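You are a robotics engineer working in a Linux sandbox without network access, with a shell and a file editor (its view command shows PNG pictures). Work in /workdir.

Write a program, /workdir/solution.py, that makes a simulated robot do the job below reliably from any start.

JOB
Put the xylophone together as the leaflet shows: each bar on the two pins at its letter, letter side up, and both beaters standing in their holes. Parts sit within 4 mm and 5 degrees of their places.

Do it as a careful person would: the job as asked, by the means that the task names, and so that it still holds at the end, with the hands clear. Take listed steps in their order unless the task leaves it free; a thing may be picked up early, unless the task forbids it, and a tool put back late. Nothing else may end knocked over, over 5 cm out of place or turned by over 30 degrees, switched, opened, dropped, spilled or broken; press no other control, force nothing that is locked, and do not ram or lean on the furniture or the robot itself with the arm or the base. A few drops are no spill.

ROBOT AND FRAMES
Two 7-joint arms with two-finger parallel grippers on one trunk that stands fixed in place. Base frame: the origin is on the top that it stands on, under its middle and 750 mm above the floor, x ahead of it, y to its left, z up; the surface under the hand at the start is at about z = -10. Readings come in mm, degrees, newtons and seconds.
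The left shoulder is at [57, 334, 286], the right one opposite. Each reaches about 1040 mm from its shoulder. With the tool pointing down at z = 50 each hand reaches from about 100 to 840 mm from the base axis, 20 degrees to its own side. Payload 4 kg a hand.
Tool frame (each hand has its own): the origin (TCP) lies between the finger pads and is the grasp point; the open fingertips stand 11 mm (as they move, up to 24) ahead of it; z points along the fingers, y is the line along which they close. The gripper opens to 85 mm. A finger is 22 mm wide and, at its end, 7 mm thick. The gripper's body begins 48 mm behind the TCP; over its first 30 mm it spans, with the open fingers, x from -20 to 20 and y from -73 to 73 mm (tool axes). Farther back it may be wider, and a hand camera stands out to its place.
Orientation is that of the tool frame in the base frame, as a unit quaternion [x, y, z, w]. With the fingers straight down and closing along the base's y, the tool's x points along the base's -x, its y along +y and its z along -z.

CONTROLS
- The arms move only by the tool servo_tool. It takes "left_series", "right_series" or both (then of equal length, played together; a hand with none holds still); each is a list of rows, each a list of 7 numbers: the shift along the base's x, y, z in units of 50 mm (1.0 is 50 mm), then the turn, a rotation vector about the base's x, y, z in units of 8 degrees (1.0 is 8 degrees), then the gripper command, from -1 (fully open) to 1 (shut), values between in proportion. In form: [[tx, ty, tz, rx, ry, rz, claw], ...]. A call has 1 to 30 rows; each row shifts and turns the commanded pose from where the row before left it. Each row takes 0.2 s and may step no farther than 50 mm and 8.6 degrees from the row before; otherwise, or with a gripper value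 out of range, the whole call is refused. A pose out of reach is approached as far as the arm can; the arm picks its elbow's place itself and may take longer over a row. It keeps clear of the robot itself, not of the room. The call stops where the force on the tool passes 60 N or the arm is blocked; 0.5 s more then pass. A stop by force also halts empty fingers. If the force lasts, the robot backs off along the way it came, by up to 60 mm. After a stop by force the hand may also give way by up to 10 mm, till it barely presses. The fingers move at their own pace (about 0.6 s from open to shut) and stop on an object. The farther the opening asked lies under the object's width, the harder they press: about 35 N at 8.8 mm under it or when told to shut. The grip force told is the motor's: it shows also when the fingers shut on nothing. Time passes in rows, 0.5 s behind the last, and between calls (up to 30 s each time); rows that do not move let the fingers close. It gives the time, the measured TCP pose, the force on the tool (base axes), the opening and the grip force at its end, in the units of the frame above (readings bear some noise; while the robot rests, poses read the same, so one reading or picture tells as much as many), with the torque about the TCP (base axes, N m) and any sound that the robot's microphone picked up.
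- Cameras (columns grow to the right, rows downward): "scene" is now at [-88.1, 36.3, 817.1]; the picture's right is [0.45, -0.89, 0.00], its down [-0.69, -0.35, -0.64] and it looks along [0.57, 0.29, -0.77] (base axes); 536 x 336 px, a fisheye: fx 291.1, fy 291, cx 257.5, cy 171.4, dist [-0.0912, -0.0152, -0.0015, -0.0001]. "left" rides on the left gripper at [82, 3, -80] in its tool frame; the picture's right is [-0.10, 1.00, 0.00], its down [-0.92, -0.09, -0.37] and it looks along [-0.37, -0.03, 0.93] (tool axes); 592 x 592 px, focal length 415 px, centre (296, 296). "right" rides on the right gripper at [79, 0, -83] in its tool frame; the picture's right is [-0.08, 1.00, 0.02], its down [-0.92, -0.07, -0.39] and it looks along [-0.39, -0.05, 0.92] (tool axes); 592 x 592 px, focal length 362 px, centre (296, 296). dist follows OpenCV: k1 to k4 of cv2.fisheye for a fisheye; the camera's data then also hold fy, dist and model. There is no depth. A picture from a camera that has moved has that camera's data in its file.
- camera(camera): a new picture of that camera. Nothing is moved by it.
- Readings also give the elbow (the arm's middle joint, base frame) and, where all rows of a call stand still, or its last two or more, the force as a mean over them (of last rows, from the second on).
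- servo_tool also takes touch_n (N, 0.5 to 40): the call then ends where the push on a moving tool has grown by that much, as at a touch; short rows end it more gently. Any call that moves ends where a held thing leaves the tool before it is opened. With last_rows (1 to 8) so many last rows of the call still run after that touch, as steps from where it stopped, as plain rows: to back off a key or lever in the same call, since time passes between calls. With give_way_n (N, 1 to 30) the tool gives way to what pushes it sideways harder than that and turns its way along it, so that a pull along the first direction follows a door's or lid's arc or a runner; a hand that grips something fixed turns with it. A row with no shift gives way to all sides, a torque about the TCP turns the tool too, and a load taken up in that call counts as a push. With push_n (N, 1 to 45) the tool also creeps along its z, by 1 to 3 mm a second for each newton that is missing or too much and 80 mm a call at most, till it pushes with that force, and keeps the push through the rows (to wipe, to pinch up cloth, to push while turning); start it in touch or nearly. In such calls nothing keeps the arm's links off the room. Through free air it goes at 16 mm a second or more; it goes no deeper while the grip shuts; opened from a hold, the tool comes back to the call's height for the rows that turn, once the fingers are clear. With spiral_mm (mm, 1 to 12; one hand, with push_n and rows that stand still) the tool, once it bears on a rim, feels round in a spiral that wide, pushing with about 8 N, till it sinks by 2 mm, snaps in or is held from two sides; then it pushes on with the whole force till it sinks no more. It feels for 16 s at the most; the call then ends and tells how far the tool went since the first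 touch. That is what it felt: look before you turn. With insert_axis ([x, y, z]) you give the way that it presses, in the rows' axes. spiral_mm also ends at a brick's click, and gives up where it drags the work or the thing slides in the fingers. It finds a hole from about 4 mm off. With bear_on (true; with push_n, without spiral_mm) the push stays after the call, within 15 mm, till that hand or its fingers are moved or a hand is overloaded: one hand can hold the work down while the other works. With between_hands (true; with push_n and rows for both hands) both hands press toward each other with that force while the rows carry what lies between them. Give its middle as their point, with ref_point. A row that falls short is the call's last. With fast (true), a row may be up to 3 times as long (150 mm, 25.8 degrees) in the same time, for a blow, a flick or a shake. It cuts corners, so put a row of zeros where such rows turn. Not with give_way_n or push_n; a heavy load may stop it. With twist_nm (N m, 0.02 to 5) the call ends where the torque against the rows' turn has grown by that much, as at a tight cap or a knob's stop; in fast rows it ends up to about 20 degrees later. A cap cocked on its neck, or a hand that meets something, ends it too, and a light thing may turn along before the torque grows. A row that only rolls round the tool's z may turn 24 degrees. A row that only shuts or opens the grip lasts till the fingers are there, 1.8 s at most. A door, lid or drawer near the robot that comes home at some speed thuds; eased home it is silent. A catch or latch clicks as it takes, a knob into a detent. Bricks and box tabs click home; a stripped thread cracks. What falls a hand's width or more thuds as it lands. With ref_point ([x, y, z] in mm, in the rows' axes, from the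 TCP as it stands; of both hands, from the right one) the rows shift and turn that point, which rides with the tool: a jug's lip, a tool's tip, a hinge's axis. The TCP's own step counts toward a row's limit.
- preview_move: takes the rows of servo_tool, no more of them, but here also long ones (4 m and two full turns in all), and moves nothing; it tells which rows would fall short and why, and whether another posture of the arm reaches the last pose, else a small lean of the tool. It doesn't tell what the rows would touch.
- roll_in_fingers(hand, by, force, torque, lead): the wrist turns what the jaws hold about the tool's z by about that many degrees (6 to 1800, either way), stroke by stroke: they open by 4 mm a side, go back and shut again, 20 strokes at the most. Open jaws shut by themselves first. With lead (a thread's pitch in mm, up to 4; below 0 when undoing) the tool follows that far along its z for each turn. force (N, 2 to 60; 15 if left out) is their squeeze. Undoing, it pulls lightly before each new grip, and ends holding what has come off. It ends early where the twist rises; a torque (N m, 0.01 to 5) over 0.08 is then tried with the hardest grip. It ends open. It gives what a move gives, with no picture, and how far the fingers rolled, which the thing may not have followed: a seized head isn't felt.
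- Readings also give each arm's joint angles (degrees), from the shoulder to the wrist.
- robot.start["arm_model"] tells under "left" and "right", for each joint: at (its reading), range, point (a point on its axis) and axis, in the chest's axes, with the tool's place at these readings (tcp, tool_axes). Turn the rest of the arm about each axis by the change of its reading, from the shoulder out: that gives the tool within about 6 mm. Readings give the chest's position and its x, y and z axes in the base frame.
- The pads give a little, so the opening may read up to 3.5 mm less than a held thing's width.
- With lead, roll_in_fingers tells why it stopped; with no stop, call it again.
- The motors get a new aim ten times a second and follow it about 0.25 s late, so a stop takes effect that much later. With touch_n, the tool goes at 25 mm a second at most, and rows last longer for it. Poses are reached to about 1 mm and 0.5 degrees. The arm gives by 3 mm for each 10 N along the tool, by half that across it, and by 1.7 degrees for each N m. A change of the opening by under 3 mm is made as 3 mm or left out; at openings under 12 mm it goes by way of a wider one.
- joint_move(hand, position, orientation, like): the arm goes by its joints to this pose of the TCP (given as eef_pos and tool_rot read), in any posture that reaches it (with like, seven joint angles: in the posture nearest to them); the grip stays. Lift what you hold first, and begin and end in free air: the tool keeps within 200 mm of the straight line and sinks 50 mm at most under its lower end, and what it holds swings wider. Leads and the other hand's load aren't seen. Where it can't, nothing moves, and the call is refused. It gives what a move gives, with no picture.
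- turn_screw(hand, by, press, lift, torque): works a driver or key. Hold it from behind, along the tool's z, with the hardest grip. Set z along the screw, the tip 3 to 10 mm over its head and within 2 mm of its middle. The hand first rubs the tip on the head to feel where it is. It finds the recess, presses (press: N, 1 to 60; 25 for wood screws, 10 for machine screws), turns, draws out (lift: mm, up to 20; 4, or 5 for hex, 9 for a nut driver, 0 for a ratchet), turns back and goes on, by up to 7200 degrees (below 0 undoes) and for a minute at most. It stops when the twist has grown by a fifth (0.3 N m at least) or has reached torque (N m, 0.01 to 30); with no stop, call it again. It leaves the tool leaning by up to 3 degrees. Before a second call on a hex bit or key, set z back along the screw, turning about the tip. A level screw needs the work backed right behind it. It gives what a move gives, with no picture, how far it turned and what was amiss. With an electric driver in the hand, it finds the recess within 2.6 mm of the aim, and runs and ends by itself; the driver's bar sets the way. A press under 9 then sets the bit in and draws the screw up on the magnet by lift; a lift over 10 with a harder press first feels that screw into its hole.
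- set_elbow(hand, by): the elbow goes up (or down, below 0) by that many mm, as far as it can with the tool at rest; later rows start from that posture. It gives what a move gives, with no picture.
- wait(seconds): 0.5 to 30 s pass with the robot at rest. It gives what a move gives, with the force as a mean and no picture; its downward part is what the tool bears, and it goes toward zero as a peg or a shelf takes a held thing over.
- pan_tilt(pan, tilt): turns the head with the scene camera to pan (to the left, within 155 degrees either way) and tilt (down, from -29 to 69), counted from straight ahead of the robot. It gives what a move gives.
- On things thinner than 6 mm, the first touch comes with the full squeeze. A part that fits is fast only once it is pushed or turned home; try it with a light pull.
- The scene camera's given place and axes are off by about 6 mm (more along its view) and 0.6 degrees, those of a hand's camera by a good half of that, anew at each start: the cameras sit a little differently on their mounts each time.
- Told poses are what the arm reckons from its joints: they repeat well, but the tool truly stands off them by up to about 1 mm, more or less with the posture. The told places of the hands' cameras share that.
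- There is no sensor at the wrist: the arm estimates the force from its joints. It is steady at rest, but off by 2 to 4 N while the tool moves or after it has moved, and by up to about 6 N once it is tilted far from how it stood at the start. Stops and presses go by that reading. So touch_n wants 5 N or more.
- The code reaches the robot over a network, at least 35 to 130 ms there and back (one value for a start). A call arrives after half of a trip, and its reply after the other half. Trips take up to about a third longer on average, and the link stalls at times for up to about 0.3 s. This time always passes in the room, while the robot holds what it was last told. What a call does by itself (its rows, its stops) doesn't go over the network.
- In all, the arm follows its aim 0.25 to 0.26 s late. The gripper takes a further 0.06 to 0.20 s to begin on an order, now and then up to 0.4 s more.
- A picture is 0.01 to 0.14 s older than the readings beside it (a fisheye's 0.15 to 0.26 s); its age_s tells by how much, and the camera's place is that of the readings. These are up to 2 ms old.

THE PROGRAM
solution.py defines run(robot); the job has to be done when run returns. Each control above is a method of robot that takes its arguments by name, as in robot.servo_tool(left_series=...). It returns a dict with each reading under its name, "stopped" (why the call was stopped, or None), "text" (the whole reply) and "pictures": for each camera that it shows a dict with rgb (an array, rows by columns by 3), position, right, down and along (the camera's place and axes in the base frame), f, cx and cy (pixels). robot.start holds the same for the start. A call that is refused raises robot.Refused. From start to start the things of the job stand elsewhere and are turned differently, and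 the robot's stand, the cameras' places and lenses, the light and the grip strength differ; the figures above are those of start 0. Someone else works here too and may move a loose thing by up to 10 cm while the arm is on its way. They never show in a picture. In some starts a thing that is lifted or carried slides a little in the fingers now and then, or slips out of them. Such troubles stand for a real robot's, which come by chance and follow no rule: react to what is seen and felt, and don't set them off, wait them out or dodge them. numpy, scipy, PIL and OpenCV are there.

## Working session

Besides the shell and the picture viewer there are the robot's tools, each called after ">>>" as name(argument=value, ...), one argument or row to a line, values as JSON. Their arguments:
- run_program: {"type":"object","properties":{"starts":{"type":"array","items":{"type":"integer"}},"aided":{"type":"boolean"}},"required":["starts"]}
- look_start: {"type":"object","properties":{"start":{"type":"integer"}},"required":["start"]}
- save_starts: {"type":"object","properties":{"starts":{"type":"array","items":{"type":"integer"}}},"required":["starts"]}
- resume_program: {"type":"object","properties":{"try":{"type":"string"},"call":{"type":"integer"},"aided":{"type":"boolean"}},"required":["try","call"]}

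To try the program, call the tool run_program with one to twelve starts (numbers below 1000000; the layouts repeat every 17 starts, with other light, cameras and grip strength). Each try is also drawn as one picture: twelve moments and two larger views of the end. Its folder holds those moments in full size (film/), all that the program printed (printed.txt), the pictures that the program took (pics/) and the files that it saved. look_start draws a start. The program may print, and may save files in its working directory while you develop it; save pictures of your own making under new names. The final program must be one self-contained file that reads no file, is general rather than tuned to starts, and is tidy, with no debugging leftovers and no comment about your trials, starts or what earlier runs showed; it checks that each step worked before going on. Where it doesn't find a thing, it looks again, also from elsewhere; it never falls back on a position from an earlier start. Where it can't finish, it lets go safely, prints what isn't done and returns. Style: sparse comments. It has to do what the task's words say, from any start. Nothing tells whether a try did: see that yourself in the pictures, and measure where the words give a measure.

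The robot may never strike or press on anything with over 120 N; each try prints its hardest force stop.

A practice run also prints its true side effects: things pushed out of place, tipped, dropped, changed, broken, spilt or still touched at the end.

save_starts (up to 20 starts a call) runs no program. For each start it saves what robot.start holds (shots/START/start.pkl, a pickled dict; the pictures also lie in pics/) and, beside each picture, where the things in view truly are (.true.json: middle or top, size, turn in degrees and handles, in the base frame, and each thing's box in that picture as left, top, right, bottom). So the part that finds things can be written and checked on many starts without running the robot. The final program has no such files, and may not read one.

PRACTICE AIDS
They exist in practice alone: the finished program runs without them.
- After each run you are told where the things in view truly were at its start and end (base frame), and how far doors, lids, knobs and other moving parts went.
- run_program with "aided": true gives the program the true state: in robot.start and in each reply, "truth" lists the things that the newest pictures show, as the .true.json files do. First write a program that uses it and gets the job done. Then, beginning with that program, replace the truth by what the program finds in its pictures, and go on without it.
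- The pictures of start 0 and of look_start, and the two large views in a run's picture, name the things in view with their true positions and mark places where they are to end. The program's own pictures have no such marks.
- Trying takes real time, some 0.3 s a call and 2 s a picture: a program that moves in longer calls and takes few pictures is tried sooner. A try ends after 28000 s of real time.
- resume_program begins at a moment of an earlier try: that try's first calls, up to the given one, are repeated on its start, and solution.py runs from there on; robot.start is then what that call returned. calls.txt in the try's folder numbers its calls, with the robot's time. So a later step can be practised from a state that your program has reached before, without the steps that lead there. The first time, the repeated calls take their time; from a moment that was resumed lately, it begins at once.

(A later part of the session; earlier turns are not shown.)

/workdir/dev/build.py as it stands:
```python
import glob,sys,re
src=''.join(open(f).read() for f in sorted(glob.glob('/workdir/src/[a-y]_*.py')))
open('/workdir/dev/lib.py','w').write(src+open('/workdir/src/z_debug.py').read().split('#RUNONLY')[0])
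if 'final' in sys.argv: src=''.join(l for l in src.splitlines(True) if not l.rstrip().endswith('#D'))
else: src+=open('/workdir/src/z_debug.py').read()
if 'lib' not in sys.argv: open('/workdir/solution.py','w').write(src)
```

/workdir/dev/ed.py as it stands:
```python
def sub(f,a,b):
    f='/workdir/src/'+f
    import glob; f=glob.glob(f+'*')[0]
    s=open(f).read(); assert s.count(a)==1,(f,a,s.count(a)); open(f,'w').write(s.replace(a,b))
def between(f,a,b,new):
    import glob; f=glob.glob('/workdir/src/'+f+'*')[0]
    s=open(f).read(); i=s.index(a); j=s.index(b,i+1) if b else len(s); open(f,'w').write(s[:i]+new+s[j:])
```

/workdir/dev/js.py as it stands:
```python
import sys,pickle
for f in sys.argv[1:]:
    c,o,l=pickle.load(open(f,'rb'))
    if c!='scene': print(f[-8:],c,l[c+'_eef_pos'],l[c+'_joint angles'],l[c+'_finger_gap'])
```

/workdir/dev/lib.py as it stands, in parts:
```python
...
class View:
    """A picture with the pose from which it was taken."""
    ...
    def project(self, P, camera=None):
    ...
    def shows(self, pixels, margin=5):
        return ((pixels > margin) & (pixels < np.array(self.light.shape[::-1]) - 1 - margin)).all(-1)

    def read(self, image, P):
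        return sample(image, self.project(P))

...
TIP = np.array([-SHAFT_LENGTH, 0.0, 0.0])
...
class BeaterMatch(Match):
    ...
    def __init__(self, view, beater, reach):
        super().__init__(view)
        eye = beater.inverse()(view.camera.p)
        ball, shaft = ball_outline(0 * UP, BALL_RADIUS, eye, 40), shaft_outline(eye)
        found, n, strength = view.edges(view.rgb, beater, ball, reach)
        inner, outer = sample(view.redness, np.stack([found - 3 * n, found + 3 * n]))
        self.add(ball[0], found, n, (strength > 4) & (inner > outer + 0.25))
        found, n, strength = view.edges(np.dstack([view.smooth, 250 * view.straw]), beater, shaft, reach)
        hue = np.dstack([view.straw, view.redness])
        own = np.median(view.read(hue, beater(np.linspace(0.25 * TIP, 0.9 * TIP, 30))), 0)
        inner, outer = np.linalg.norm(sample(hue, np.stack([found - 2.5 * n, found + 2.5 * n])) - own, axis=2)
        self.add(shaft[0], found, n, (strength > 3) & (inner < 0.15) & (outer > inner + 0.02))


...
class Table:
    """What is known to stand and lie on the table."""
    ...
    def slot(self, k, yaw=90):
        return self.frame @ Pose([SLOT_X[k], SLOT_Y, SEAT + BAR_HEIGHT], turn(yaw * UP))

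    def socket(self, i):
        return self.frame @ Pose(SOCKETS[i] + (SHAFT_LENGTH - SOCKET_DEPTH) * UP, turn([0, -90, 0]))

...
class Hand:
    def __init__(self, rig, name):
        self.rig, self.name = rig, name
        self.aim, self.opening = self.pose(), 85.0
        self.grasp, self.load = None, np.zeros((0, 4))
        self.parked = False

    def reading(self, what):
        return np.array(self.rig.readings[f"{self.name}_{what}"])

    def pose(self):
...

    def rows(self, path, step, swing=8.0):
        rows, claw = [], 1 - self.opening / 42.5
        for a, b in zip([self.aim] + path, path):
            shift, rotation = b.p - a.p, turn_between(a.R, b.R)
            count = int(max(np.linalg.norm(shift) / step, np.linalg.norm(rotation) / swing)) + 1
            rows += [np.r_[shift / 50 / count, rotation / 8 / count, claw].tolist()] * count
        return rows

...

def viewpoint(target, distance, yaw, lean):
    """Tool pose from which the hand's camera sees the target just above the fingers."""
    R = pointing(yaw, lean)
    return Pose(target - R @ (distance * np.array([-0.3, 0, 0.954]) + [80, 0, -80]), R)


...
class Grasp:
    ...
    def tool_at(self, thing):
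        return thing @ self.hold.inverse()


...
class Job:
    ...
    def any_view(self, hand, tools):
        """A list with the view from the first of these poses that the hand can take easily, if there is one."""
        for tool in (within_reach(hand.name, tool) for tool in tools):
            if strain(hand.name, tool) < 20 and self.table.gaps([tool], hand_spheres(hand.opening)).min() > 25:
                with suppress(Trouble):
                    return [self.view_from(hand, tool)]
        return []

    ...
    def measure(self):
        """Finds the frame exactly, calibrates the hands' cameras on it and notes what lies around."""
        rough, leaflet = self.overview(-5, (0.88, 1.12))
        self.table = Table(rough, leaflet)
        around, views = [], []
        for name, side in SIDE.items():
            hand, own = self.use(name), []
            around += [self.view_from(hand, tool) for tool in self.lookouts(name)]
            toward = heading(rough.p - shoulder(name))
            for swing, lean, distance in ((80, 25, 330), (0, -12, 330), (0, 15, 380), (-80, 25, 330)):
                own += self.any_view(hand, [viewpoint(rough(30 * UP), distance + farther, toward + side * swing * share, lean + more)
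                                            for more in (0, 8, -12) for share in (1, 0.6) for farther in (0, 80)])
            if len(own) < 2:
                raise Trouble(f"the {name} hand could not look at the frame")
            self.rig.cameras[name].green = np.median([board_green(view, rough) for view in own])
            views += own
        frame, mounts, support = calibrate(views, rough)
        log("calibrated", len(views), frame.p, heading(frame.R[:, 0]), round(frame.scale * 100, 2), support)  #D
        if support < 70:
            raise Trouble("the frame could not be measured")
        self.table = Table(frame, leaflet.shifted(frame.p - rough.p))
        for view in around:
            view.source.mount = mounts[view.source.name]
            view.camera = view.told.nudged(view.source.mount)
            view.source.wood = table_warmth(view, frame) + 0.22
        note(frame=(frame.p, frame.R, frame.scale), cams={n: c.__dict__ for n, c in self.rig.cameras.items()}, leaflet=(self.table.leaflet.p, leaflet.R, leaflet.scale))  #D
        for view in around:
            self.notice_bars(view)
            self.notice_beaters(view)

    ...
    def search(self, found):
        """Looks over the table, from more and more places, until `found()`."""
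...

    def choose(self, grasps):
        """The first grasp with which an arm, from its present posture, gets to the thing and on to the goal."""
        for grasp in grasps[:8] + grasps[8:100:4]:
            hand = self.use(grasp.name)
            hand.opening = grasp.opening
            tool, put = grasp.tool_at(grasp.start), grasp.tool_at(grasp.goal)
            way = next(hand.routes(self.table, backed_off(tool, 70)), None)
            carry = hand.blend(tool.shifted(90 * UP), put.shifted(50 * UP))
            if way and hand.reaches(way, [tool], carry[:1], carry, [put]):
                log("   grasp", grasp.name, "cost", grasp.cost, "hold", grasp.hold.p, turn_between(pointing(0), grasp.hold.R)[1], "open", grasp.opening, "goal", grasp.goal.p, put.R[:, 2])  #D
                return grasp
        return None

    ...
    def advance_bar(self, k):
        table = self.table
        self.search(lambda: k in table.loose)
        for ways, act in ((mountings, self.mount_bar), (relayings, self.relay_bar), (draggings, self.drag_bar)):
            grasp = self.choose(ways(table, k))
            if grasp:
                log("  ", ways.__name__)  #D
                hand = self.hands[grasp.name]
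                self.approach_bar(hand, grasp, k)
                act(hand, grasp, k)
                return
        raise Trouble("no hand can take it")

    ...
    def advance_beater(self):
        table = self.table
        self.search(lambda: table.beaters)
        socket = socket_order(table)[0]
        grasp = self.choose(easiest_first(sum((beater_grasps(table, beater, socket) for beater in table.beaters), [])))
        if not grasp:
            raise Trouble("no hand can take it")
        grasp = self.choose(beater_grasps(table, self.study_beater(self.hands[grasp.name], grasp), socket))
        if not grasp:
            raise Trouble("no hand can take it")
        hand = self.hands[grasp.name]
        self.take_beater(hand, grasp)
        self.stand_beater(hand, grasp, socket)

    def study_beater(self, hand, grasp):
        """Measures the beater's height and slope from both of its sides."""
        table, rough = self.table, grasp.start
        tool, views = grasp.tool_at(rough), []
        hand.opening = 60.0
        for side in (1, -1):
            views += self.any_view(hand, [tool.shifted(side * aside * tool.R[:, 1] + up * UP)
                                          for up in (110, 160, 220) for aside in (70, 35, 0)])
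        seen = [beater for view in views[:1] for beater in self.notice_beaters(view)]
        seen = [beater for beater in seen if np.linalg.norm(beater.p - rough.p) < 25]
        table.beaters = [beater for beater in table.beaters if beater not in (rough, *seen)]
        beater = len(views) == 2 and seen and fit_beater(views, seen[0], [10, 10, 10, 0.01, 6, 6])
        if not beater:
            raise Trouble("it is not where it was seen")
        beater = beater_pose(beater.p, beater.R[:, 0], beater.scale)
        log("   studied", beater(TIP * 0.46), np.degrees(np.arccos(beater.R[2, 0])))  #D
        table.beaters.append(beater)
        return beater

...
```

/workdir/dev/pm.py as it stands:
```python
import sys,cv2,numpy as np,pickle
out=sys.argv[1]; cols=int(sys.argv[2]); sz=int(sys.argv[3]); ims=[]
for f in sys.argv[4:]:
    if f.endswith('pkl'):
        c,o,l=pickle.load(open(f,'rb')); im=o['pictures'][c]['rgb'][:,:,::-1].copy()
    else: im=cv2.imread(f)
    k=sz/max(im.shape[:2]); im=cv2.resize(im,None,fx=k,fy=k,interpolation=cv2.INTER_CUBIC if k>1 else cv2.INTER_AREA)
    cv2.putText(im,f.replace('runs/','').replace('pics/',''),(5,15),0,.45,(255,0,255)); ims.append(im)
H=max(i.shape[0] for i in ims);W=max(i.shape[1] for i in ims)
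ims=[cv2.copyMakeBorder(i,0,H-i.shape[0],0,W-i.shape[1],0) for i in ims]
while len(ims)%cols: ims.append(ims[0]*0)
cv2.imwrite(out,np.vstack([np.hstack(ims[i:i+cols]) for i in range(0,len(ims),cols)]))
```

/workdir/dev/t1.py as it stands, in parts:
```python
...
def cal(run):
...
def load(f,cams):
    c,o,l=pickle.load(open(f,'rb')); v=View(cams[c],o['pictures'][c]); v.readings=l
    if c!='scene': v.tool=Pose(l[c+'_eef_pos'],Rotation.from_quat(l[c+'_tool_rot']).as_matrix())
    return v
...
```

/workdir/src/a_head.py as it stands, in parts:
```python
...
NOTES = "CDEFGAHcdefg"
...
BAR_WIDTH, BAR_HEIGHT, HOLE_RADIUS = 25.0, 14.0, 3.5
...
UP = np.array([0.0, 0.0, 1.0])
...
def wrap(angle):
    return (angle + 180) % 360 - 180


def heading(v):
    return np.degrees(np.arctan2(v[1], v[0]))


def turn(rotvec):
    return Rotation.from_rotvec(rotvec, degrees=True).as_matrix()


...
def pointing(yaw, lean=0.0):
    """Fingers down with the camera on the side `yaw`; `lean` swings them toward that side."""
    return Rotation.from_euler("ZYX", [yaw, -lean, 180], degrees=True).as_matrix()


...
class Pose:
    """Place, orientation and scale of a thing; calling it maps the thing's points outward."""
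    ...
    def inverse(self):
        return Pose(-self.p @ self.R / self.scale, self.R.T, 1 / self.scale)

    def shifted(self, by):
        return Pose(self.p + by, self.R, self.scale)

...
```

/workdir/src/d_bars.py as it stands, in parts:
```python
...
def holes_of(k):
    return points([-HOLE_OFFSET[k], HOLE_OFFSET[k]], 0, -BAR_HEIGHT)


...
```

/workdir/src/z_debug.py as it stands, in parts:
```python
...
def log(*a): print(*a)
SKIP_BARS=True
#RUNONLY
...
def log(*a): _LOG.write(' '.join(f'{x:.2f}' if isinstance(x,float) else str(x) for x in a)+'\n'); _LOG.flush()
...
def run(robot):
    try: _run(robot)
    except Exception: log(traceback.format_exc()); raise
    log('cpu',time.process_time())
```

```bash
cd /workdir && sed -n '/BEATER 1/,$p' runs/012_start0/log.txt | cut -c1-170 | grep -v "beaters"; echo; sed -n '/BEATER 1/,$p' runs/012_start1/log.txt | cut -c1-150 | head -18;  grep -E "grasp|down|frame|error" runs/012_start4/log.txt | cut -c1-170
```

```text
BEATER 1
   grasp right cost 15.90 hold [59.47  0.   -5.35] 20.00 open 22.00 goal [405.94 -12.84 175.56] [ 0.73 -0.59 -0.34]
  [v014 right t=87]
  [v015 right t=89]
   beater fit [-1.   -1.6   0.75  0.   -1.04  1.17] 14 37
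   beater fit [ 1.27 -0.42  2.03 -0.    0.25  0.62] 39 94
   beater fit [-4.23 -0.44  0.27  0.    0.81 -0.4 ] 30 90
   beater fit [-0.29 -0.08  0.24 -0.   -0.23 -0.1 ] 37 88
   studied [ 432.72 -164.43    8.81] 90.02
   grasp right cost 15.90 hold [59.47  0.   -5.35] 20.00 open 22.00 goal [405.94 -12.84 175.56] [ 0.73 -0.59 -0.34]
  [v016 right t=94]
   beater fit [ 0.46 -0.12  0.2  -0.    0.09  0.05] 8 95
TROUBLE it is not between the jaws
  [v017 scene t=96]
  [v018 right t=96]
   grasp right cost 19.42 hold [ 74.47   0.   -10.81] 20.00 open 22.00 goal [405.94 -12.84 175.56] [ 0.73 -0.59 -0.34]
  [v019 right t=101]
  [v020 right t=103]
   beater fit [ 1.27 -0.6   3.14 -0.    0.    0.54] 40 93
   beater fit [-3.48 -0.16 -0.26 -0.    1.18  0.65] 30 88
   beater fit [-0.55  0.15 -1.18 -0.    0.13 -0.06] 35 91
   studied [ 433.02 -164.2     8.64] 90.13
   grasp right cost 18.93 hold [51.97  0.   -2.62] 20.00 open 22.00 goal [405.94 -12.84 175.56] [ 0.73 -0.59 -0.34]
  [v021 right t=109]
   beater fit [ 0.02  0.26  0.32  0.   -0.09  0.05] 12 92
   gap -0.28 [ 0.3  0.1 -0.9] [37.9 47.1  1.3 97.9 17.4 50.7 32.8]
  [v022 right t=120]
   beater fit [-3.1  -0.03 -1.41  0.    2.65  0.02] 36 48
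   frame [-0.    0.28  0.  ] 0.04 6
   error [-24.    -0.57  -6.23]
  [v023 right t=122]
   beater fit [-0.79 -0.91 -0.19 -0.    0.37 -0.27] 36 47
   frame [-0.    0.13  0.  ] 0.00 5
   error [ 0.47  0.92 -0.39]
   down True [-0.78 -0.92 -1.69] [-3.4  2.  -1.8]
  [v024 right t=126]
  [v025 right t=128]
   beater fit [-1.15 -0.37  0.26  0.   -0.35  0.19] 38 59
BEATER 2
   elbow [ 101.2   64.9   33.    85.2   33.6   76.9 -134.3] [  90.5   61.3   13.4   84.7   46.7   85.7 -145. ]
   grasp right cost 21.14 hold [59.47  0.   -5.35] 20.00 open 22.00 goal [399.69  46.71 175.56] [ 0.86 -0.38 -0.34]
  [v026 right t=136]
  [v027 right t=138]
   beater fit [-1.58  2.04  2.79  0.   -1.51  1.78] 20 3
   beater fit [ 0.79 -0.72  1.73 -0.    0.41  0.58] 38 91
   beater fit [-0.52 -0.19  0.32 -0.   -0.27 -0.16] 32 82
   studied [ 475.58 -173.76    8.74] 90.14
   grasp right cost 20.73 hold [59.47  0.   -5.35] 20.00 open 22.00 goal [399.69  46.71 175.56] [ 0.86 -0.38 -0.34]
  [v028 right t=145]
   beater fit [ 1.09  0.16  0.68 -0.   -0.28 -0.  ] 32 79
   gap -0.28 [ 1.7 -0.4  3.9] [  9.6  41.1   6.9 115.7 -54.   30.6 -53.1]
  [v029 right t=157]
   beater fit [ 0.86 -1.05  0.92  0.   -0.08 -0.04] 36 42
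   frame [0.74 0.24 0.01] -0.02 10
   error [-27.45   0.79  -0.15]
  [v030 right t=158]
   beater fit [-0.07  0.37 -0.18 -0.   -0.15  0.01] 35 47
   frame [0.07 0.25 0.  ] 0.01 8
   error [-0.17  0.29  1.28]
  [v031 right t=160]
   beater fit [ 0.14 -0.47  0.38 -0.    0.07 -0.07] 34 43
   frame [0.61 0.06 0.01] -0.00 8
   error [-0.31  0.19 -0.67]
   down True [-0.19 -0.37 -1.36] [-2.5  2.2 -0.6]
  [v032 right t=163]
  [v033 right t=166]
   beater fit [-1.05  0.43  1.23  0.   -4.53  0.18] 34 69
cpu 9.91

BEATER 1
   grasp right cost 15.38 hold [64.17  0.   -7.06] 20.00 open 22.00 goal [ 351.53 -199.2   196.42] [ 0.16 -0.93 -0.34]
  [v014 right t=98]
  [v015 right t=100]
   beater fit [ 2.53 -0.56 -5.9   0.   -2.67  0.17] 33 61
   beaters [array([ 345.59, -342.97,    4.5 ])]
TROUBLE it is not where it was seen
  [v016 scene t=100]
  [v017 right t=100]
   grasp right cost 16.43 hold [65.3   0.   -3.94] 20.00 open 22.00 goal [ 351.53 -199.2   196.42] [ 0.16 -0.93 -0.34]
  [v018 right t=110]
  [v019 right t=112]
   beater fit [ 1.16 -0.4  -4.83 -0.   -0.39 -0.36] 30 9
   beaters []
TROUBLE it is not where it was seen
  [v020 scene t=112]
  [v021 right t=112]
  [v022 right t=119]
   grasp right cost 15.46 hold [58.31  0.   -4.93] 20.00 open 22.00 goal [163.26  13.76 176.78] [-0.9   0.26 -0.34]
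   grasp right cost 15.46 hold [58.31  0.   -4.93] 20.00 open 22.00 goal [163.26  13.76 176.78] [-0.9   0.26 -0.34]
   frame [0.32 1.77 0.02] 0.20 9
   error [-28.09  -0.68   0.08]
   frame [-0.01  2.01  0.02] 0.16 8
   error [-0.04  0.09  0.62]
   down True [-1.1   0.42 -0.25] [-1.1  1.5  0.7]
   grasp right cost 20.05 hold [59.93  0.   -0.49] 20.00 open 22.00 goal [161.92 -44.95 176.78] [-0.94  0.02 -0.34]
   grasp right cost 21.07 hold [59.69  0.   -1.14] 20.00 open 22.00 goal [161.92 -44.95 176.78] [-0.94  0.02 -0.34]
   frame [-0.13  2.06  0.03] 0.17 9
   error [-28.    -0.17   0.68]
   frame [-0.01  1.75  0.02] 0.20 8
   error [-0.37 -0.29  0.82]
   down True [-0.8   0.53 -0.01] [-1.9  0.8  0. ]
```

```bash
cd /workdir && python3 dev/pm.py dev/m.png 4 390 runs/012_start0/v0{14,16,23,31}.pkl runs/012_start0/v033.pkl runs/012_start1/v0{14,15,18}.pkl
```

```text
(no output)
```

View /workdir/dev/m.png

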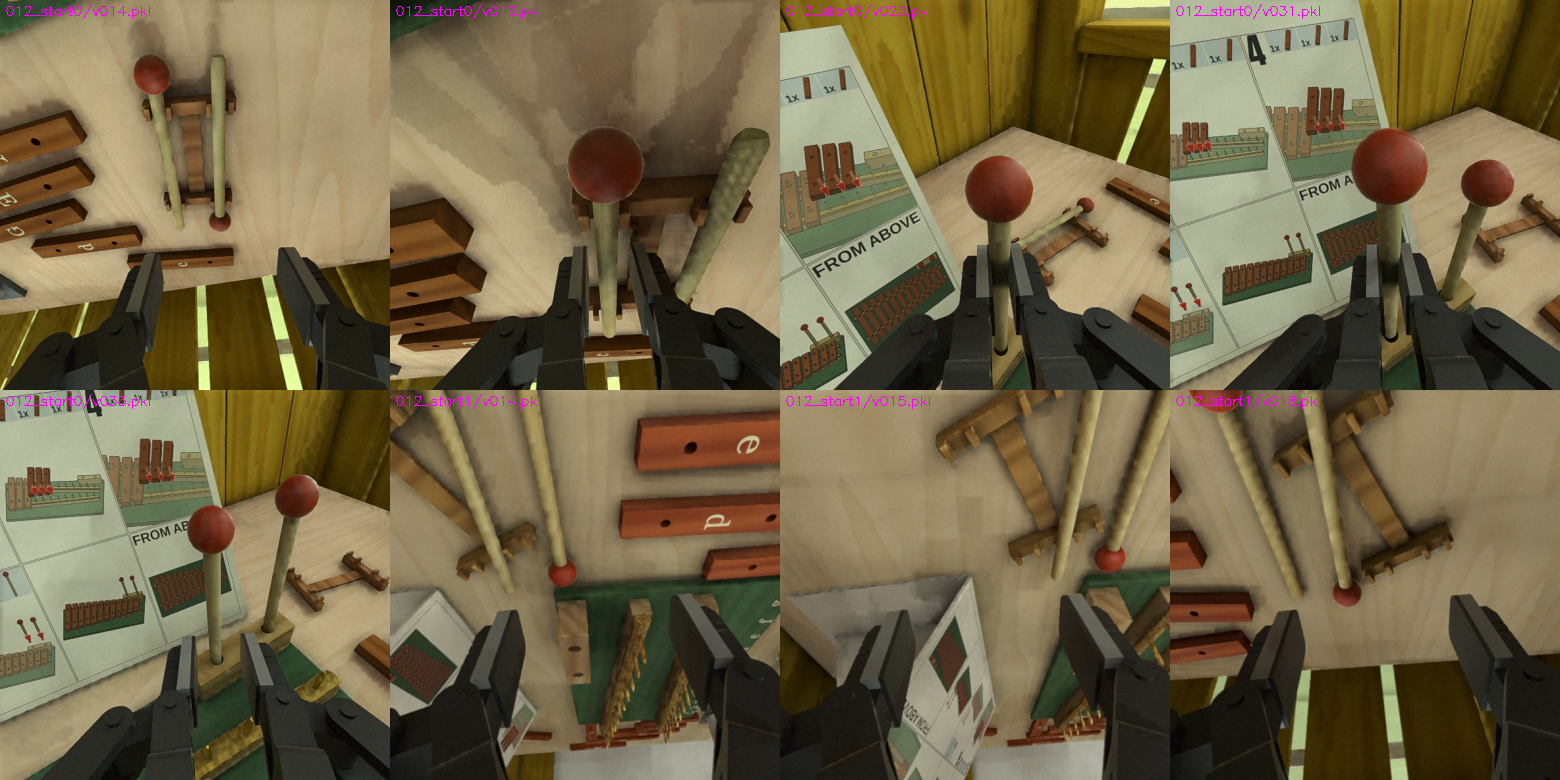

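```bash
cd /workdir && python3 - <<'EOF'
import sys; sys.path.insert(0,'dev')
from ed import *
between('g_','def viewpoint(',None,'')
sub('g_','''        self.parked = False

    def reading''','''        self.parked = False
        self.eye = View(rig.cameras[name], rig.robot.start["pictures"][name])
        self.eye.camera = self.aim.inverse() @ self.eye.told

    def reading''')
sub('g_','''    def rows(self''','''    def sees(self, P):
        """Whether these points of the tool frame lie well inside the hand's picture."""
        return self.eye.shows(self.eye.project(P), 28).all()

    def viewpoint(self, target, distance, yaw, lean):
        """Tool pose from which the hand's camera sees the target a little above the picture's middle."""
        R = pointing(yaw, lean)
        return Pose(target - R @ self.eye.camera([0, -0.12 * distance, distance]), R)

    def rows(self''')
sub('i_','''[viewpoint(rough(30 * UP), distance + farther, toward + side * swing * share, lean + more)
''','''[hand.viewpoint(rough(30 * UP), distance + farther, toward + side * swing * share, lean + more)
''')
sub('i_','''        tool, views = grasp.tool_at(rough), []
        hand.opening = 60.0
        for side in (1, -1):
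            views += self.any_view(hand, [tool.shifted(side * aside * tool.R[:, 1] + up * UP)
                                          for up in (110, 160, 220) for aside in (70, 35, 0)])''','''        hand.opening, views = 60.0, []
        for side in (1, -1):
            views += self.any_view(hand, [hand.viewpoint(rough([-65, side * aside, 0]), distance, heading(rough.R[:, 0]), lean)
                                          for aside in (65, 30) for distance in (230, 290, 360) for lean in (0, 15, -15)])''')
sub('i_','def choose(self, grasps):','def choose(self, grasps, marks):')
sub('i_','''        for grasp in grasps[:8] +''','''        grasps = [grasp for grasp in grasps if self.hands[grasp.name].sees(grasp.hold(marks) + 70 * UP)]
        for grasp in grasps[:8] +''')
sub('i_','self.choose(ways(table, k))','self.choose(ways(table, k), holes_of(k) + BAR_HEIGHT * UP)')
sub('i_','in table.beaters), [])))','in table.beaters), [])), [0 * TIP])')
sub('i_','grasp), socket))','grasp), socket), [0 * TIP])')
sub('e_','inner > outer + 0.25','inner > outer + 0.12')
sub('z_','SKIP_BARS=True','SKIP_BARS=False')
sub('z_',"    log('cpu',time.process_time())","""    log('cpu',time.process_time())
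    o=robot.camera(camera='scene')
    if 'truth' in o: pickle.dump(o['truth'],open('end.pk','wb'))""")
EOF
python3 dev/build.py
cat > dev/ev.py <<'EOF'
import sys; sys.path.insert(0,'dev')
from t1 import *
import re
n=sys.argv[1] if len(sys.argv)>1 else sorted(os.listdir('runs'))[-1][:3]
for run in sorted(glob.glob(f'runs/{n}_*'),key=lambda r:int(re.findall(r'start(\d+)',r)[0])):
    L=open(run+'/log.txt').read().splitlines(); msg=''
    if os.path.exists(run+'/end.pk'):
        T=pickle.load(open(run+'/end.pk','rb')); T=T['things'] if isinstance(T,dict) else T
        F0=cal(run)[0]; t=[t for t in T if t['name']=='xylophone frame'][0]; mv=np.linalg.norm(F0.p[:2]-t['centre'][:2])
        F=Pose([*t['centre'][:2],t['foot_top_z'][0]],F0.R if abs(wrap(heading(F0.R[:,0])-t['yaw']))<.6 else turn(t['yaw']*UP),F0.scale); tb=Table(F,F); e=[]
        for k in range(12):
            b=[t for t in T if t['name']==('low ' if k<7 else 'high ')+NOTES[k].lower()+' note bar']
            d=np.linalg.norm(tb.slot(k)(-7*UP)-b[0]['centre']) if b else 999; e.append(d)
            if d>3 or b[0]['tilt']>2: msg+=f' BAD {NOTES[k]} {d:.0f}'
        bt=[(round(float(min(np.linalg.norm(tb.socket(i)(TIP*.463)-t['centre']) for i in (0,1))),1),t['tilt']) for t in T if t['name']=='beater']
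        msg+=f' frame moved {mv:.1f} bars<={max([x for x in e if x<=3]+[0]):.1f} beaters {bt}'
    print(run[5:],[l for l in L if ' t=' in l][-1].split()[-1],msg); cur=''; v=''
    for l in L:
        if l.startswith(('BAR','BEATER')): cur=l
        if l.startswith('  [v'): v=l[3:7]
        if re.search('TROUBLE|!!|relayings|draggings|spiral|short|Error|STRAY',l): print('    ',cur,v,l.strip()[:110])
EOF
```

```text
(no output)
```

>>> run_program(
  starts=[0,1,2,10,13,11],
  aided=true,
)

```text
start 0: the program ran to its end; ended at 556 s after 393 calls; force stops 0; side effects: none; picture: runs/013_start0/film.png
truly, at the start (base frame, mm): xylophone frame middle [284.0, 165.0, 25.0], turned -84.0 degrees; low c note bar middle [161.0, 423.0, -3.0], turned 91.0 degrees; low d note bar middle [235.0, 586.0, -3.0], turned 98.0 degrees; low e note bar middle [257.0, -174.0, -3.0], turned -83.0 degrees; low f note bar middle [283.0, 676.0, -3.0], turned -84.0 degrees; low g note bar middle [231.0, -220.0, -3.0], turned 97.0 degrees; low a note bar middle [285.0, -123.0, -3.0], turned 94.0 degrees; high c note bar middle [401.0, -334.0, -3.0], turned 84.0 degrees; high d note bar middle [294.0, -267.0, -3.0], turned 90.0 degrees; high e note bar middle [336.0, 495.0, -3.0], turned -6.0 degrees; high f note bar middle [505.0, 496.0, -3.0], turned -170.0 degrees; high g note bar middle [232.0, 473.0, -3.0], turned -98.0 degrees; beater middle [433.0, -164.0, 9.0], turned -7.0 degrees; beater middle [477.0, -174.0, 9.0], turned -7.0 degrees; beater rest middle [455.0, -169.0, 1.0], turned -97.0 degrees; leaflet middle [557.0, 178.0, 123.0], turned -90.0 degrees
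truly, at the end (base frame, mm): xylophone frame middle [284.0, 165.0, 25.0], turned -84.0 degrees; low c note bar middle [275.0, 353.0, 39.0], turned 96.0 degrees; low d note bar middle [277.0, 318.0, 39.0], turned 96.0 degrees; low e note bar middle [281.0, 285.0, 39.0], turned -84.0 degrees; low f note bar middle [285.0, 251.0, 39.0], turned -84.0 degrees; low g note bar middle [288.0, 216.0, 39.0], turned 96.0 degrees; low a note bar middle [290.0, 183.0, 39.0], turned 97.0 degrees; low h note bar middle [296.0, 149.0, 39.0], turned 96.0 degrees; high c note bar middle [299.0, 116.0, 39.0], turned 96.0 degrees; high d note bar middle [302.0, 81.0, 39.0], turned 96.0 degrees; high e note bar middle [306.0, 48.0, 39.0], turned -84.0 degrees; high f note bar middle [310.0, 14.0, 39.0], turned 96.0 degrees; high g note bar middle [314.0, -20.0, 39.0], turned -84.0 degrees; beater middle [412.0, -9.0, 99.0], turned 153.0 degrees; beater middle [403.0, 47.0, 100.0], turned -15.0 degrees

start 1: the program ran to its end; ended at 534 s after 391 calls; force stops 0; side effects: none; picture: runs/013_start1/film.png
truly, at the start (base frame, mm): xylophone frame middle [260.0, 15.0, 33.0], turned -95.0 degrees; low c note bar middle [186.0, -420.0, 4.0], turned -101.0 degrees; low d note bar middle [159.0, -499.0, 4.0], turned -88.0 degrees; low e note bar middle [315.0, 440.0, 4.0], turned -95.0 degrees; low f note bar middle [262.0, 389.0, 4.0], turned 85.0 degrees; low g note bar middle [572.0, 298.0, 4.0], turned 53.0 degrees; low a note bar middle [128.0, -236.0, 4.0], turned 85.0 degrees; low h note bar middle [388.0, 511.0, 4.0], turned -92.0 degrees; high c note bar middle [388.0, 324.0, 4.0], turned -5.0 degrees; high d note bar middle [221.0, -302.0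, 4.0], turned 84.0 degrees; high e note bar middle [213.0, -360.0, 4.0], turned 84.0 degrees; high f note bar middle [199.0, 298.0, 4.0], turned -93.0 degrees; high g note bar middle [217.0, 345.0, 4.0], turned 86.0 degrees; beater middle [346.0, -346.0, 6.0], turned -19.0 degrees; beater middle [393.0, -352.0, 14.0], turned 16.0 degrees; leaflet middle [571.0, -53.0, 124.0], turned -91.0 degrees
truly, at the end (base frame, mm): xylophone frame middle [260.0, 15.0, 33.0], turned -95.0 degrees; low c note bar middle [289.0, 215.0, 49.0], turned -96.0 degrees; low d note bar middle [285.0, 178.0, 49.0], turned -97.0 degrees; low e note bar middle [282.0, 141.0, 49.0], turned -96.0 degrees; low f note bar middle [279.0, 104.0, 49.0], turned 84.0 degrees; low g note bar middle [275.0, 68.0, 49.0], turned 84.0 degrees; low a note bar middle [271.0, 32.0, 49.0], turned 84.0 degrees; low h note bar middle [267.0, -4.0, 49.0], turned -96.0 degrees; high c note bar middle [264.0, -41.0, 49.0], turned 84.0 degrees; high d note bar middle [261.0, -77.0, 49.0], turned 84.0 degrees; high e note bar middle [256.0, -114.0, 49.0], turned 84.0 degrees; high f note bar middle [254.0, -150.0, 49.0], turned -96.0 degrees; high g note bar middle [251.0, -185.0, 49.0], turned 85.0 degrees; beater middle [346.0, -346.0, 6.0], turned -19.0 degrees; beater middle [352.0, -202.0, 114.0], turned -71.0 degrees
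A beater is not in its hole: no hand can take it.

start 2: the program ran to its end; ended at 615 s after 452 calls; force stops 0; side effects: none; picture: runs/013_start2/film.png
truly, at the start (base frame, mm): xylophone frame middle [317.0, -9.0, 28.0], turned -88.0 degrees; low c note bar middle [290.0, 438.0, -2.0], turned 86.0 degrees; low d note bar middle [224.0, 259.0, -2.0], turned 96.0 degrees; low e note bar middle [267.0, -277.0, -2.0], turned -90.0 degrees; low f note bar middle [268.0, -501.0, -2.0], turned 103.0 degrees; low g note bar middle [401.0, -567.0, -2.0], turned -91.0 degrees; low a note bar middle [222.0, 305.0, -2.0], turned 94.0 degrees; low h note bar middle [274.0, 376.0, -2.0], turned -91.0 degrees; high c note bar middle [288.0, -341.0, -2.0], turned 93.0 degrees; high d note bar middle [319.0, -420.0, -2.0], turned 90.0 degrees; high e note bar middle [235.0, 498.0, -2.0], turned -87.0 degrees; high f note bar middle [400.0, 313.0, -2.0], turned 1.0 degrees; high g note bar middle [508.0, 331.0, -2.0], turned 21.0 degrees; beater middle [428.0, -358.0, 11.0], turned -2.0 degrees; beater middle [476.0, -365.0, 11.0], turned -2.0 degrees; leaflet middle [664.0, 29.0, 118.0], turned -86.0 degrees
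truly, at the end (base frame, mm): xylophone frame middle [317.0, -9.0, 28.0], turned -88.0 degrees; low c note bar middle [320.0, 193.0, 43.0], turned 92.0 degrees; low d note bar middle [322.0, 155.0, 43.0], turned 92.0 degrees; low e note bar middle [322.0, 118.0, 43.0], turned -88.0 degrees; low f note bar middle [324.0, 81.0, 43.0], turned 92.0 degrees; low g note bar middle [325.0, 45.0, 43.0], turned -88.0 degrees; low a note bar middle [326.0, 10.0, 43.0], turned 92.0 degrees; low h note bar middle [327.0, -27.0, 43.0], turned -89.0 degrees; high c note bar middle [329.0, -64.0, 43.0], turned 91.0 degrees; high d note bar middle [330.0, -100.0, 43.0], turned 92.0 degrees; high e note bar middle [332.0, -137.0, 43.0], turned -90.0 degrees; high f note bar middle [332.0, -174.0, 43.0], turned -87.0 degrees; high g note bar middle [333.0, -211.0, 43.0], turned 92.0 degrees; beater middle [430.0, -151.0, 108.0], turned -49.0 degrees; beater middle [434.0, -208.0, 108.0], turned 116.0 degrees

start 10: the program ran to its end; ended at 747 s after 548 calls; force stops 0; side effects: none; picture: runs/013_start10/film.png
truly, at the start (base frame, mm): xylophone frame middle [296.0, 142.0, 25.0], turned -86.0 degrees; low c note bar middle [119.0, 551.0, -2.0], turned -80.0 degrees; low d note bar middle [174.0, -397.0, -2.0], turned -88.0 degrees; low e note bar middle [187.0, 404.0, -2.0], turned 99.0 degrees; low f note bar middle [276.0, -128.0, -2.0], turned -80.0 degrees; low g note bar middle [284.0, -306.0, -2.0], turned 96.0 degrees; low a note bar middle [229.0, 505.0, -2.0], turned 90.0 degrees; low h note bar middle [382.0, 437.0, -2.0], turned -51.0 degrees; high c note bar middle [291.0, -180.0, -2.0], turned 98.0 degrees; high d note bar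 middle [106.0, -211.0, -2.0], turned 76.0 degrees; high e note bar middle [219.0, 458.0, -2.0], turned -84.0 degrees; high f note bar middle [527.0, 535.0, -2.0], turned 145.0 degrees; high g note bar middle [126.0, 643.0, -2.0], turned -99.0 degrees; beater middle [435.0, -193.0, 10.0], turned -12.0 degrees; beater middle [477.0, -206.0, 10.0], turned 168.0 degrees; leaflet middle [589.0, 164.0, 126.0], turned -92.0 degrees
truly, at the end (base frame, mm): xylophone frame middle [296.0, 142.0, 25.0], turned -86.0 degrees; low c note bar middle [292.0, 322.0, 38.0], turned -86.0 degrees; low d note bar middle [176.0, -446.0, -2.0], turned -86.0 degrees; low e note bar middle [297.0, 256.0, 38.0], turned 94.0 degrees; low f note bar middle [299.0, 224.0, 38.0], turned -86.0 degrees; low g note bar middle [302.0, 192.0, 38.0], turned 94.0 degrees; low a note bar middle [304.0, 160.0, 38.0], turned 95.0 degrees; low h note bar middle [305.0, 127.0, 38.0], turned -86.0 degrees; high c note bar middle [310.0, 95.0, 38.0], turned 94.0 degrees; high d note bar middle [311.0, 63.0, 38.0], turned 95.0 degrees; high e note bar middle [313.0, 30.0, 38.0], turned -86.0 degrees; high f note bar middle [315.0, -3.0, 38.0], turned 94.0 degrees; high g note bar middle [319.0, -35.0, 38.0], turned -85.0 degrees; beater middle [445.0, 0.0, 0.0], turned 175.0 degrees; beater middle [476.0, -204.0, 10.0], turned -12.0 degrees
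Bar D is not mounted: no hand can take it.
A beater is not in its hole: no hand can take it.

start 13: the program ran to its end; ended at 1079 s after 822 calls; force stops 0; side effects: none; picture: runs/013_start13/film.png
truly, at the start (base frame, mm): xylophone frame middle [276.0, -140.0, 28.0], turned 84.0 degrees; low c note bar middle [512.0, 344.0, -2.0], turned -111.0 degrees; low d note bar middle [192.0, -566.0, -2.0], turned 87.0 degrees; low e note bar middle [228.0, -393.0, -2.0], turned 86.0 degrees; low f note bar middle [132.0, -443.0, -2.0], turned 84.0 degrees; low g note bar middle [122.0, -495.0, -2.0], turned -97.0 degrees; low a note bar middle [367.0, 297.0, -2.0], turned -80.0 degrees; low h note bar middle [273.0, 137.0, -2.0], turned -100.0 degrees; high c note bar middle [332.0, 183.0, -2.0], turned 83.0 degrees; high d note bar middle [159.0, -656.0, -2.0], turned 82.0 degrees; high e note bar middle [586.0, 112.0, -2.0], turned -147.0 degrees; high f note bar middle [461.0, 185.0, -2.0], turned 16.0 degrees; high g note bar middle [293.0, 234.0, -2.0], turned 85.0 degrees; beater middle [426.0, -504.0, 0.0], turned -155.0 degrees; beater middle [476.0, -501.0, 11.0], turned 9.0 degrees; leaflet middle [602.0, -187.0, 122.0], turned -94.0 degrees
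truly, at the end (base frame, mm): xylophone frame middle [276.0, -140.0, 28.0], turned 84.0 degrees; low c note bar middle [246.0, -337.0, 43.0], turned -96.0 degrees; low d note bar middle [250.0, -301.0, 43.0], turned 84.0 degrees; low e note bar middle [254.0, -265.0, 43.0], turned 85.0 degrees; low f note bar middle [259.0, -229.0, 43.0], turned 84.0 degrees; low g note bar middle [262.0, -194.0, 43.0], turned -97.0 degrees; low a note bar middle [265.0, -156.0, 43.0], turned -95.0 degrees; low h note bar middle [270.0, -121.0, 43.0], turned -96.0 degrees; high c note bar middle [272.0, -85.0, 43.0], turned 83.0 degrees; high d note bar middle [276.0, -49.0, 43.0], turned 84.0 degrees; high e note bar middle [280.0, -12.0, 43.0], turned -95.0 degrees; high f note bar middle [284.0, 24.0, 43.0], turned 84.0 degrees; high g note bar middle [287.0, 61.0, 43.0], turned 84.0 degrees; beater middle [426.0, -504.0, 0.0], turned -155.0 degrees; beater middle [476.0, -501.0, 11.0], turned 9.0 degrees
A beater is not in its hole: it is not where it was seen.
A beater is not in its hole: it was not found.

start 11: the program ran to its end; ended at 440 s after 347 calls; force stops 0; side effects: none; picture: runs/013_start11/film.png
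truly, at the start (base frame, mm): xylophone frame middle [337.0, -127.0, 22.0], turned -94.0 degrees; low c note bar middle [279.0, 249.0, -3.0], turned -94.0 degrees; low d note bar middle [122.0, 157.0, -3.0], turned 108.0 degrees; low e note bar middle [475.0, 198.0, -3.0], turned 161.0 degrees; low f note bar middle [423.0, 340.0, -3.0], turned 123.0 degrees; low g note bar middle [426.0, 203.0, -3.0], turned 163.0 degrees; low a note bar middle [233.0, -436.0, -3.0], turned -96.0 degrees; low h note bar middle [216.0, 322.0, -3.0], turned 84.0 degrees; high c note bar middle [308.0, -627.0, -3.0], turned -86.0 degrees; high d note bar middle [224.0, -537.0, -3.0], turned -106.0 degrees; high e note bar middle [305.0, 168.0, -3.0], turned -88.0 degrees; high f note bar middle [302.0, -489.0, -3.0], turned 78.0 degrees; high g note bar middle [211.0, -361.0, -3.0], turned 81.0 degrees; beater middle [446.0, -475.0, 5.0], turned -74.0 degrees; beater middle [475.0, -507.0, 3.0], turned 177.0 degrees; beater rest middle [453.0, -498.0, 0.0], turned -113.0 degrees
truly, at the end (base frame, mm): xylophone frame middle [337.0, -127.0, 22.0], turned -94.0 degrees; low c note bar middle [359.0, 48.0, 36.0], turned -94.0 degrees; low d note bar middle [355.0, 16.0, 36.0], turned 85.0 degrees; low e note bar middle [354.0, -15.0, 36.0], turned 86.0 degrees; low f note bar middle [351.0, -47.0, 36.0], turned 86.0 degrees; low g note bar middle [348.0, -79.0, 36.0], turned 86.0 degrees; low a note bar middle [347.0, -110.0, 36.0], turned -94.0 degrees; low h note bar middle [345.0, -142.0, 36.0], turned 86.0 degrees; high c note bar middle [342.0, -173.0, 36.0], turned -94.0 degrees; high d note bar middle [339.0, -205.0, 36.0], turned -94.0 degrees; high e note bar middle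 [337.0, -236.0, 36.0], turned -94.0 degrees; high f note bar middle [335.0, -268.0, 36.0], turned 86.0 degrees; high g note bar middle [332.0, -300.0, 36.0], turned 85.0 degrees; beater middle [422.0, -255.0, 92.0], turned -51.0 degrees; beater middle [419.0, -310.0, 92.0], turned 100.0 degrees
```

```bash
cd /workdir && python3 dev/ev.py | head -70
```

```text
013_start0 t=548]  frame moved 0.4 bars<=2.7 beaters [(7.5, 5), (3.6, 1)]
     BAR E v024 TROUBLE it is not between the jaws
     BAR E v027 TROUBLE it is not where it was seen
     BAR E v029 draggings
     BAR E v030 short [ 226.4 -175.6   37.6] [ 227.7 -180.2   43.1] [  55.7   51.4  -28.1   87.    29.3   48.9 -101.2]
     BAR E v030 TROUBLE the left hand fell short of its goal
     BAR E v032 draggings
     BAR E v033 TROUBLE it is not where it was seen
     BEATER 1 v095 !! 509.20 stopped in row 2 (right hand): it sank and bears again, or is held from two sides; the commanded pos
     BEATER 1 v095 spiral [-0.83  4.58 -2.22] time: 509.2
013_start1 t=524]  frame moved 0.7 bars<=2.0 beaters [(183.7, 87), (3.7, 2)]
     BAR D v020 !! 153.00 stopped in row 3 (right hand): the held thing left the tool; the commanded pose is now the measured 
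     BAR D v020 TROUBLE stopped in row 3 (right hand): the held thing left the tool; the commanded pose is now the measured on
     BAR A v044 draggings
     BAR A v045 short [ 158.8 -249.    45.5] [ 159.5 -251.3   52.3] [ 53.3  65.5 -42.3  63.6  20.7  66.7  98.2]
     BAR A v045 TROUBLE the left hand fell short of its goal
     BAR A v047 draggings
     BAR A v048 TROUBLE it is not where it was seen
     BEATER 2 v094 TROUBLE no hand can take it
     BEATER 2 v096 TROUBLE no hand can take it
     BEATER 2 v098 TROUBLE no hand can take it
     BEATER 2 v100 TROUBLE no hand can take it
     BEATER 2 v102 TROUBLE no hand can take it
     BEATER 2 v104 TROUBLE no hand can take it
013_start2 t=605]  frame moved 1.3 bars<=2.5 beaters [(6.7, 4), (4.2, 1)]
     BAR D v018 draggings
     BAR D v019 short [165.4 240.7  39.5] [166.5 244.2  44.7] [ 64.   56.6 -30.9  75.3  31.1  56.2 -94.2]
     BAR D v019 TROUBLE the right hand fell short of its goal
     BAR D v021 draggings
     BAR D v022 TROUBLE it is not where it was seen
     BAR E v029 draggings
     BEATER 1 v088 TROUBLE it is not where it was seen
     BEATER 2 v100 TROUBLE it is not where it was seen
     BEATER 2 v105 TROUBLE it is not where it was seen
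     BEATER 2 v110 TROUBLE it is not where it was seen
013_start10 t=739]  BAD D 746 frame moved 0.8 bars<=2.9 beaters [(110.3, 87), (204.6, 90)]
     BAR D v018 relayings
     BAR D v020 !! 120.10 stopped in row 6 (right hand): the held thing left the tool; the commanded pose is now the measured 
     BAR D v020 TROUBLE stopped in row 6 (right hand): the held thing left the tool; the commanded pose is now the measured on
     BAR D v025 TROUBLE it is not between the jaws
     BAR D v028 TROUBLE it is not where it was seen
     BAR D v032 TROUBLE no hand can take it
     BAR D v034 TROUBLE no hand can take it
     BAR D v036 TROUBLE no hand can take it
     BEATER 1 v101 spiral [-2.7   3.84 25.56] time: 479.7
     BEATER 1 v102 TROUBLE it did not go into its hole
     BEATER 1 v113 spiral [ 2.46  5.23 26.75] time: 547.0
     BEATER 1 v114 TROUBLE it did not go into its hole
     BEATER 2 v132 !! 636.30 stopped in row 1 (right hand): the arm was blocked (upper arm on something outside); the commanded p
     BEATER 2 v132 TROUBLE stopped in row 1 (right hand): the arm was blocked (upper arm on something outside); the commanded pos
     BEATER 2 v144 spiral [-4.45  0.65 26.62] time: 711.2
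     BEATER 2 v145 TROUBLE it did not go into its hole
     BEATER 2 v147 TROUBLE no hand can take it
     BEATER 2 v149 TROUBLE no hand can take it
     BEATER 2 v151 TROUBLE no hand can take it
     BEATER 2 v153 TROUBLE no hand can take it
013_start11 t=430]  frame moved 1.4 bars<=2.2 beaters [(2.1, 1), (1.9, 0)]
     BEATER 1 v080 !! 387.40 stopped in row 2 (right hand): it sank and bears again, or is held from two sides; the commanded pos
     BEATER 1 v080 spiral [ 0.28 -4.79 -0.49] time: 387.4
013_start13 t=1072]  frame moved 0.2 bars<=1.9 beaters [(579.8, 87), (598.2, 90)]
     BAR E v024 draggings
     BAR e v064 !! 397.10 stopped in row 1 (right hand): the held thing left the tool; the commanded pose is now the measured 
     BAR e v064 TROUBLE stopped in row 1 (right hand): the held thing left the tool; the commanded pose is now the measured on
     BEATER 1 v096 TROUBLE it was not found
     BEATER 1 v112 TROUBLE it is not where it was seen
     BEATER 1 v118 TROUBLE it is not where it was seen
     BEATER 1 v132 TROUBLE it was not found
     BEATER 1 v146 TROUBLE it was not found
     BEATER 1 v158 TROUBLE it is not where it was seen
     BEATER 2 v167 TROUBLE it is not where it was seen
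```

```bash
cd /workdir && for s in 0 11; do sed -n '/BEATER 1/,$p' runs/013_start$s/log.txt | sed -n '/studied/,/BEATER 2/p' | cut -c1-130 | grep -v "beaters\|^right\|^left\|^chest\|^head" | head -24; done; sed -n '/BEATER 1/,$p' runs/013_start10/log.txt | sed -n '/studied/,/BEATER 2/p' | cut -c1-130 | grep -v "beaters\|^right\|^left\|^chest\|^head" | head -16; grep -B12 "upper arm" runs/013_start10/log.txt | head -14| cut -c1-170; python3 dev/js.py runs/013_start10/v13[0-4].pkl
```

```text
   studied [ 433.17 -164.57    9.06] 89.83
   grasp right cost 15.48 hold [59.59  0.   -5.39] 20.00 open 22.00 goal [406.69 -13.5  175.32] [ 0.73 -0.59 -0.34]
  [v089 right t=481]
   beater fit [-0.18 -0.59  0.46 -0.   -0.13 -0.04] 26 89
   gap -0.30 [ 0.3 -0.1 -1.1] [ 51.3  48.1  23.9 100.   -3.7  47.6  52.9]
  [v090 right t=492]
   beater fit [ 0.64 -0.99  0.95 -0.   -0.04  0.06] 36 43
   frame [ 0.39 -0.77 -0.01] -0.12 9
   error [-27.83   1.26  -1.34]
  [v091 right t=494]
   beater fit [ 0.13 -0.07  0.24 -0.   -0.02  0.1 ] 37 38
   frame [-0.   -0.67 -0.  ] -0.10 7
   error [0.25 1.13 0.2 ]
  [v092 right t=495]
   beater fit [-0.05  0.04  0.08  0.    5.98  0.45] 37 24
   frame [-0.  -0.6 -0. ] -0.09 7
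   error [ -1.09   2.43 -16.87]
  [v093 right t=496]
   beater fit [-0.03  0.06 -0.47  0.   -1.93 -0.3 ] 33 26
   frame [-0.   -0.73 -0.  ] -0.10 1
   error [-0.39 -1.88  5.29]
  [v094 right t=497]
   beater fit [-0.28  0.18  0.36  0.   -1.77 -0.62] 35 41
   frame [ 0.31 -0.71 -0.01] -0.11 5
   studied [ 446.8  -474.22    4.02] 82.91
   grasp right cost 14.34 hold [62.5   0.   -6.45] 20.00 open 22.00 goal [ 422.54 -254.46  162.07] [-0.41  0.85 -0.34]
  [v077 right t=369]
   beater fit [ 0.39  0.27  0.13 -0.   -0.29 -0.08] 40 89
   gap -0.12 [-0.1 -0.9 -0.6] [  1.3  44.1  19.3 106.7  -3.5  37.4  62.8]
  [v078 right t=377]
   beater fit [0.45 0.29 0.69 0.   0.76 0.12] 27 50
   frame [-1.52 -0.36  0.08] 0.16 23
   error [-28.39  -0.48  -3.37]
  [v079 right t=378]
   beater fit [ 0.32 -0.27  0.05  0.    0.3   0.07] 26 45
   frame [-0.11  0.25 -0.01] 0.01 15
   error [ 0.35 -0.42  0.22]
   down True [-0.72  0.01 27.51] [1.  1.8 0.5]
  [v080 right t=380]
   !! 387.40 stopped in row 2 (right hand): it sank and bears again, or is held from two sides; the commanded pose is now the meas
   spiral [ 0.28 -4.79 -0.49] time: 387.4
l
  [v081 right t=387]
  [v082 right t=390]
   beater fit [ 1.18 -0.25  1.86 -0.    1.39 -0.24] 21 59
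BEATER 2
   studied [ 475.51 -505.49    2.78] 84.10
   grasp right cost 14.63 hold [55.49  0.   -3.9 ] 20.00 open 22.00 goal [ 418.8  -308.43  162.07] [-0.18  0.92 -0.34]
   studied [ 436.56 -192.03   11.84] 89.88
   grasp left cost 13.70 hold [57.27  0.   -4.55] 20.00 open 22.00 goal [405.76  24.79 169.84] [ 0.61  0.71 -0.34]
  [v095 left t=448]
   beater fit [ 1.11 -0.25 -0.06 -0.   -0.01 -0.12] 34 82
   gap -0.51 [-0.8  1.9 -2.1] [ 53.5  54.5  15.7  79.5 -44.1  44.5 -91.4]
  [v096 left t=456]
   beater fit [-1.19 -2.2  -3.63 -0.    2.3  -0.16] 38 49
   frame [ 0.57 -2.14 -0.02] 0.27 16
   error [-25.95   3.08  -1.76]
  [v097 left t=457]
   beater fit [ 0.05  0.35  0.16 -0.    3.03 -0.21] 37 32
   frame [ 0.58 -0.04 -0.05] 0.02 15
   error [ 0.4  -0.63 -8.42]
  [v098 left t=458]
   beater fit [-0.12  0.3  -0.65 -0.   -0.77  0.09] 39 33
   frame [ 0.42 -0.32 -0.04] 0.12 11
  [v130 right t=633]
   beater fit [ 1.06 -0.12 -0.53 -0.    0.27 -0.17] 26 41
   frame [-1.92 -0.11 -0.02] -0.22 31
   error [-27.59  -0.48  -0.88]
  [v131 right t=634]
   beater fit [ 0.21  0.37 -0.21  0.    0.19  0.35] 28 37
   frame [ 0.27 -0.24  0.01] 0.01 35
   error [-2.69  1.84 -2.28]
  [v132 right t=635]
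   beater fit [-0.59 -0.07 -0.04  0.    0.01  0.07] 27 31
   frame [-0.08  0.15 -0.06] 0.03 36
   error [-2.14  1.8   0.74]
   !! 636.30 stopped in row 1 (right hand): the arm was blocked (upper arm on something outside); the commanded pose is now the measured one []
TROUBLE stopped in row 1 (right hand): the arm was blocked (upper arm on something outside); the commanded pose is now the measured one
v130.pkl right [416.8, -45.5, 176.3] [-30.6, 91.9, -89.3, 89.1, 23.1, 67.0, 82.0] 9.1
v131.pkl right [417.4, -44.8, 151.4] [-30.4, 93.2, -87.4, 89.1, 24.7, 66.1, 83.8] 9.1
v132.pkl right [415.2, -42.9, 151.4] [-30.4, 93.3, -87.3, 89.5, 24.6, 65.5, 84.2] 9.1
v134.pkl right [415.5, -43.9, 152.0] [-30.4, 93.2, -87.5, 89.4, 24.8, 65.8, 83.9] 9.1
```

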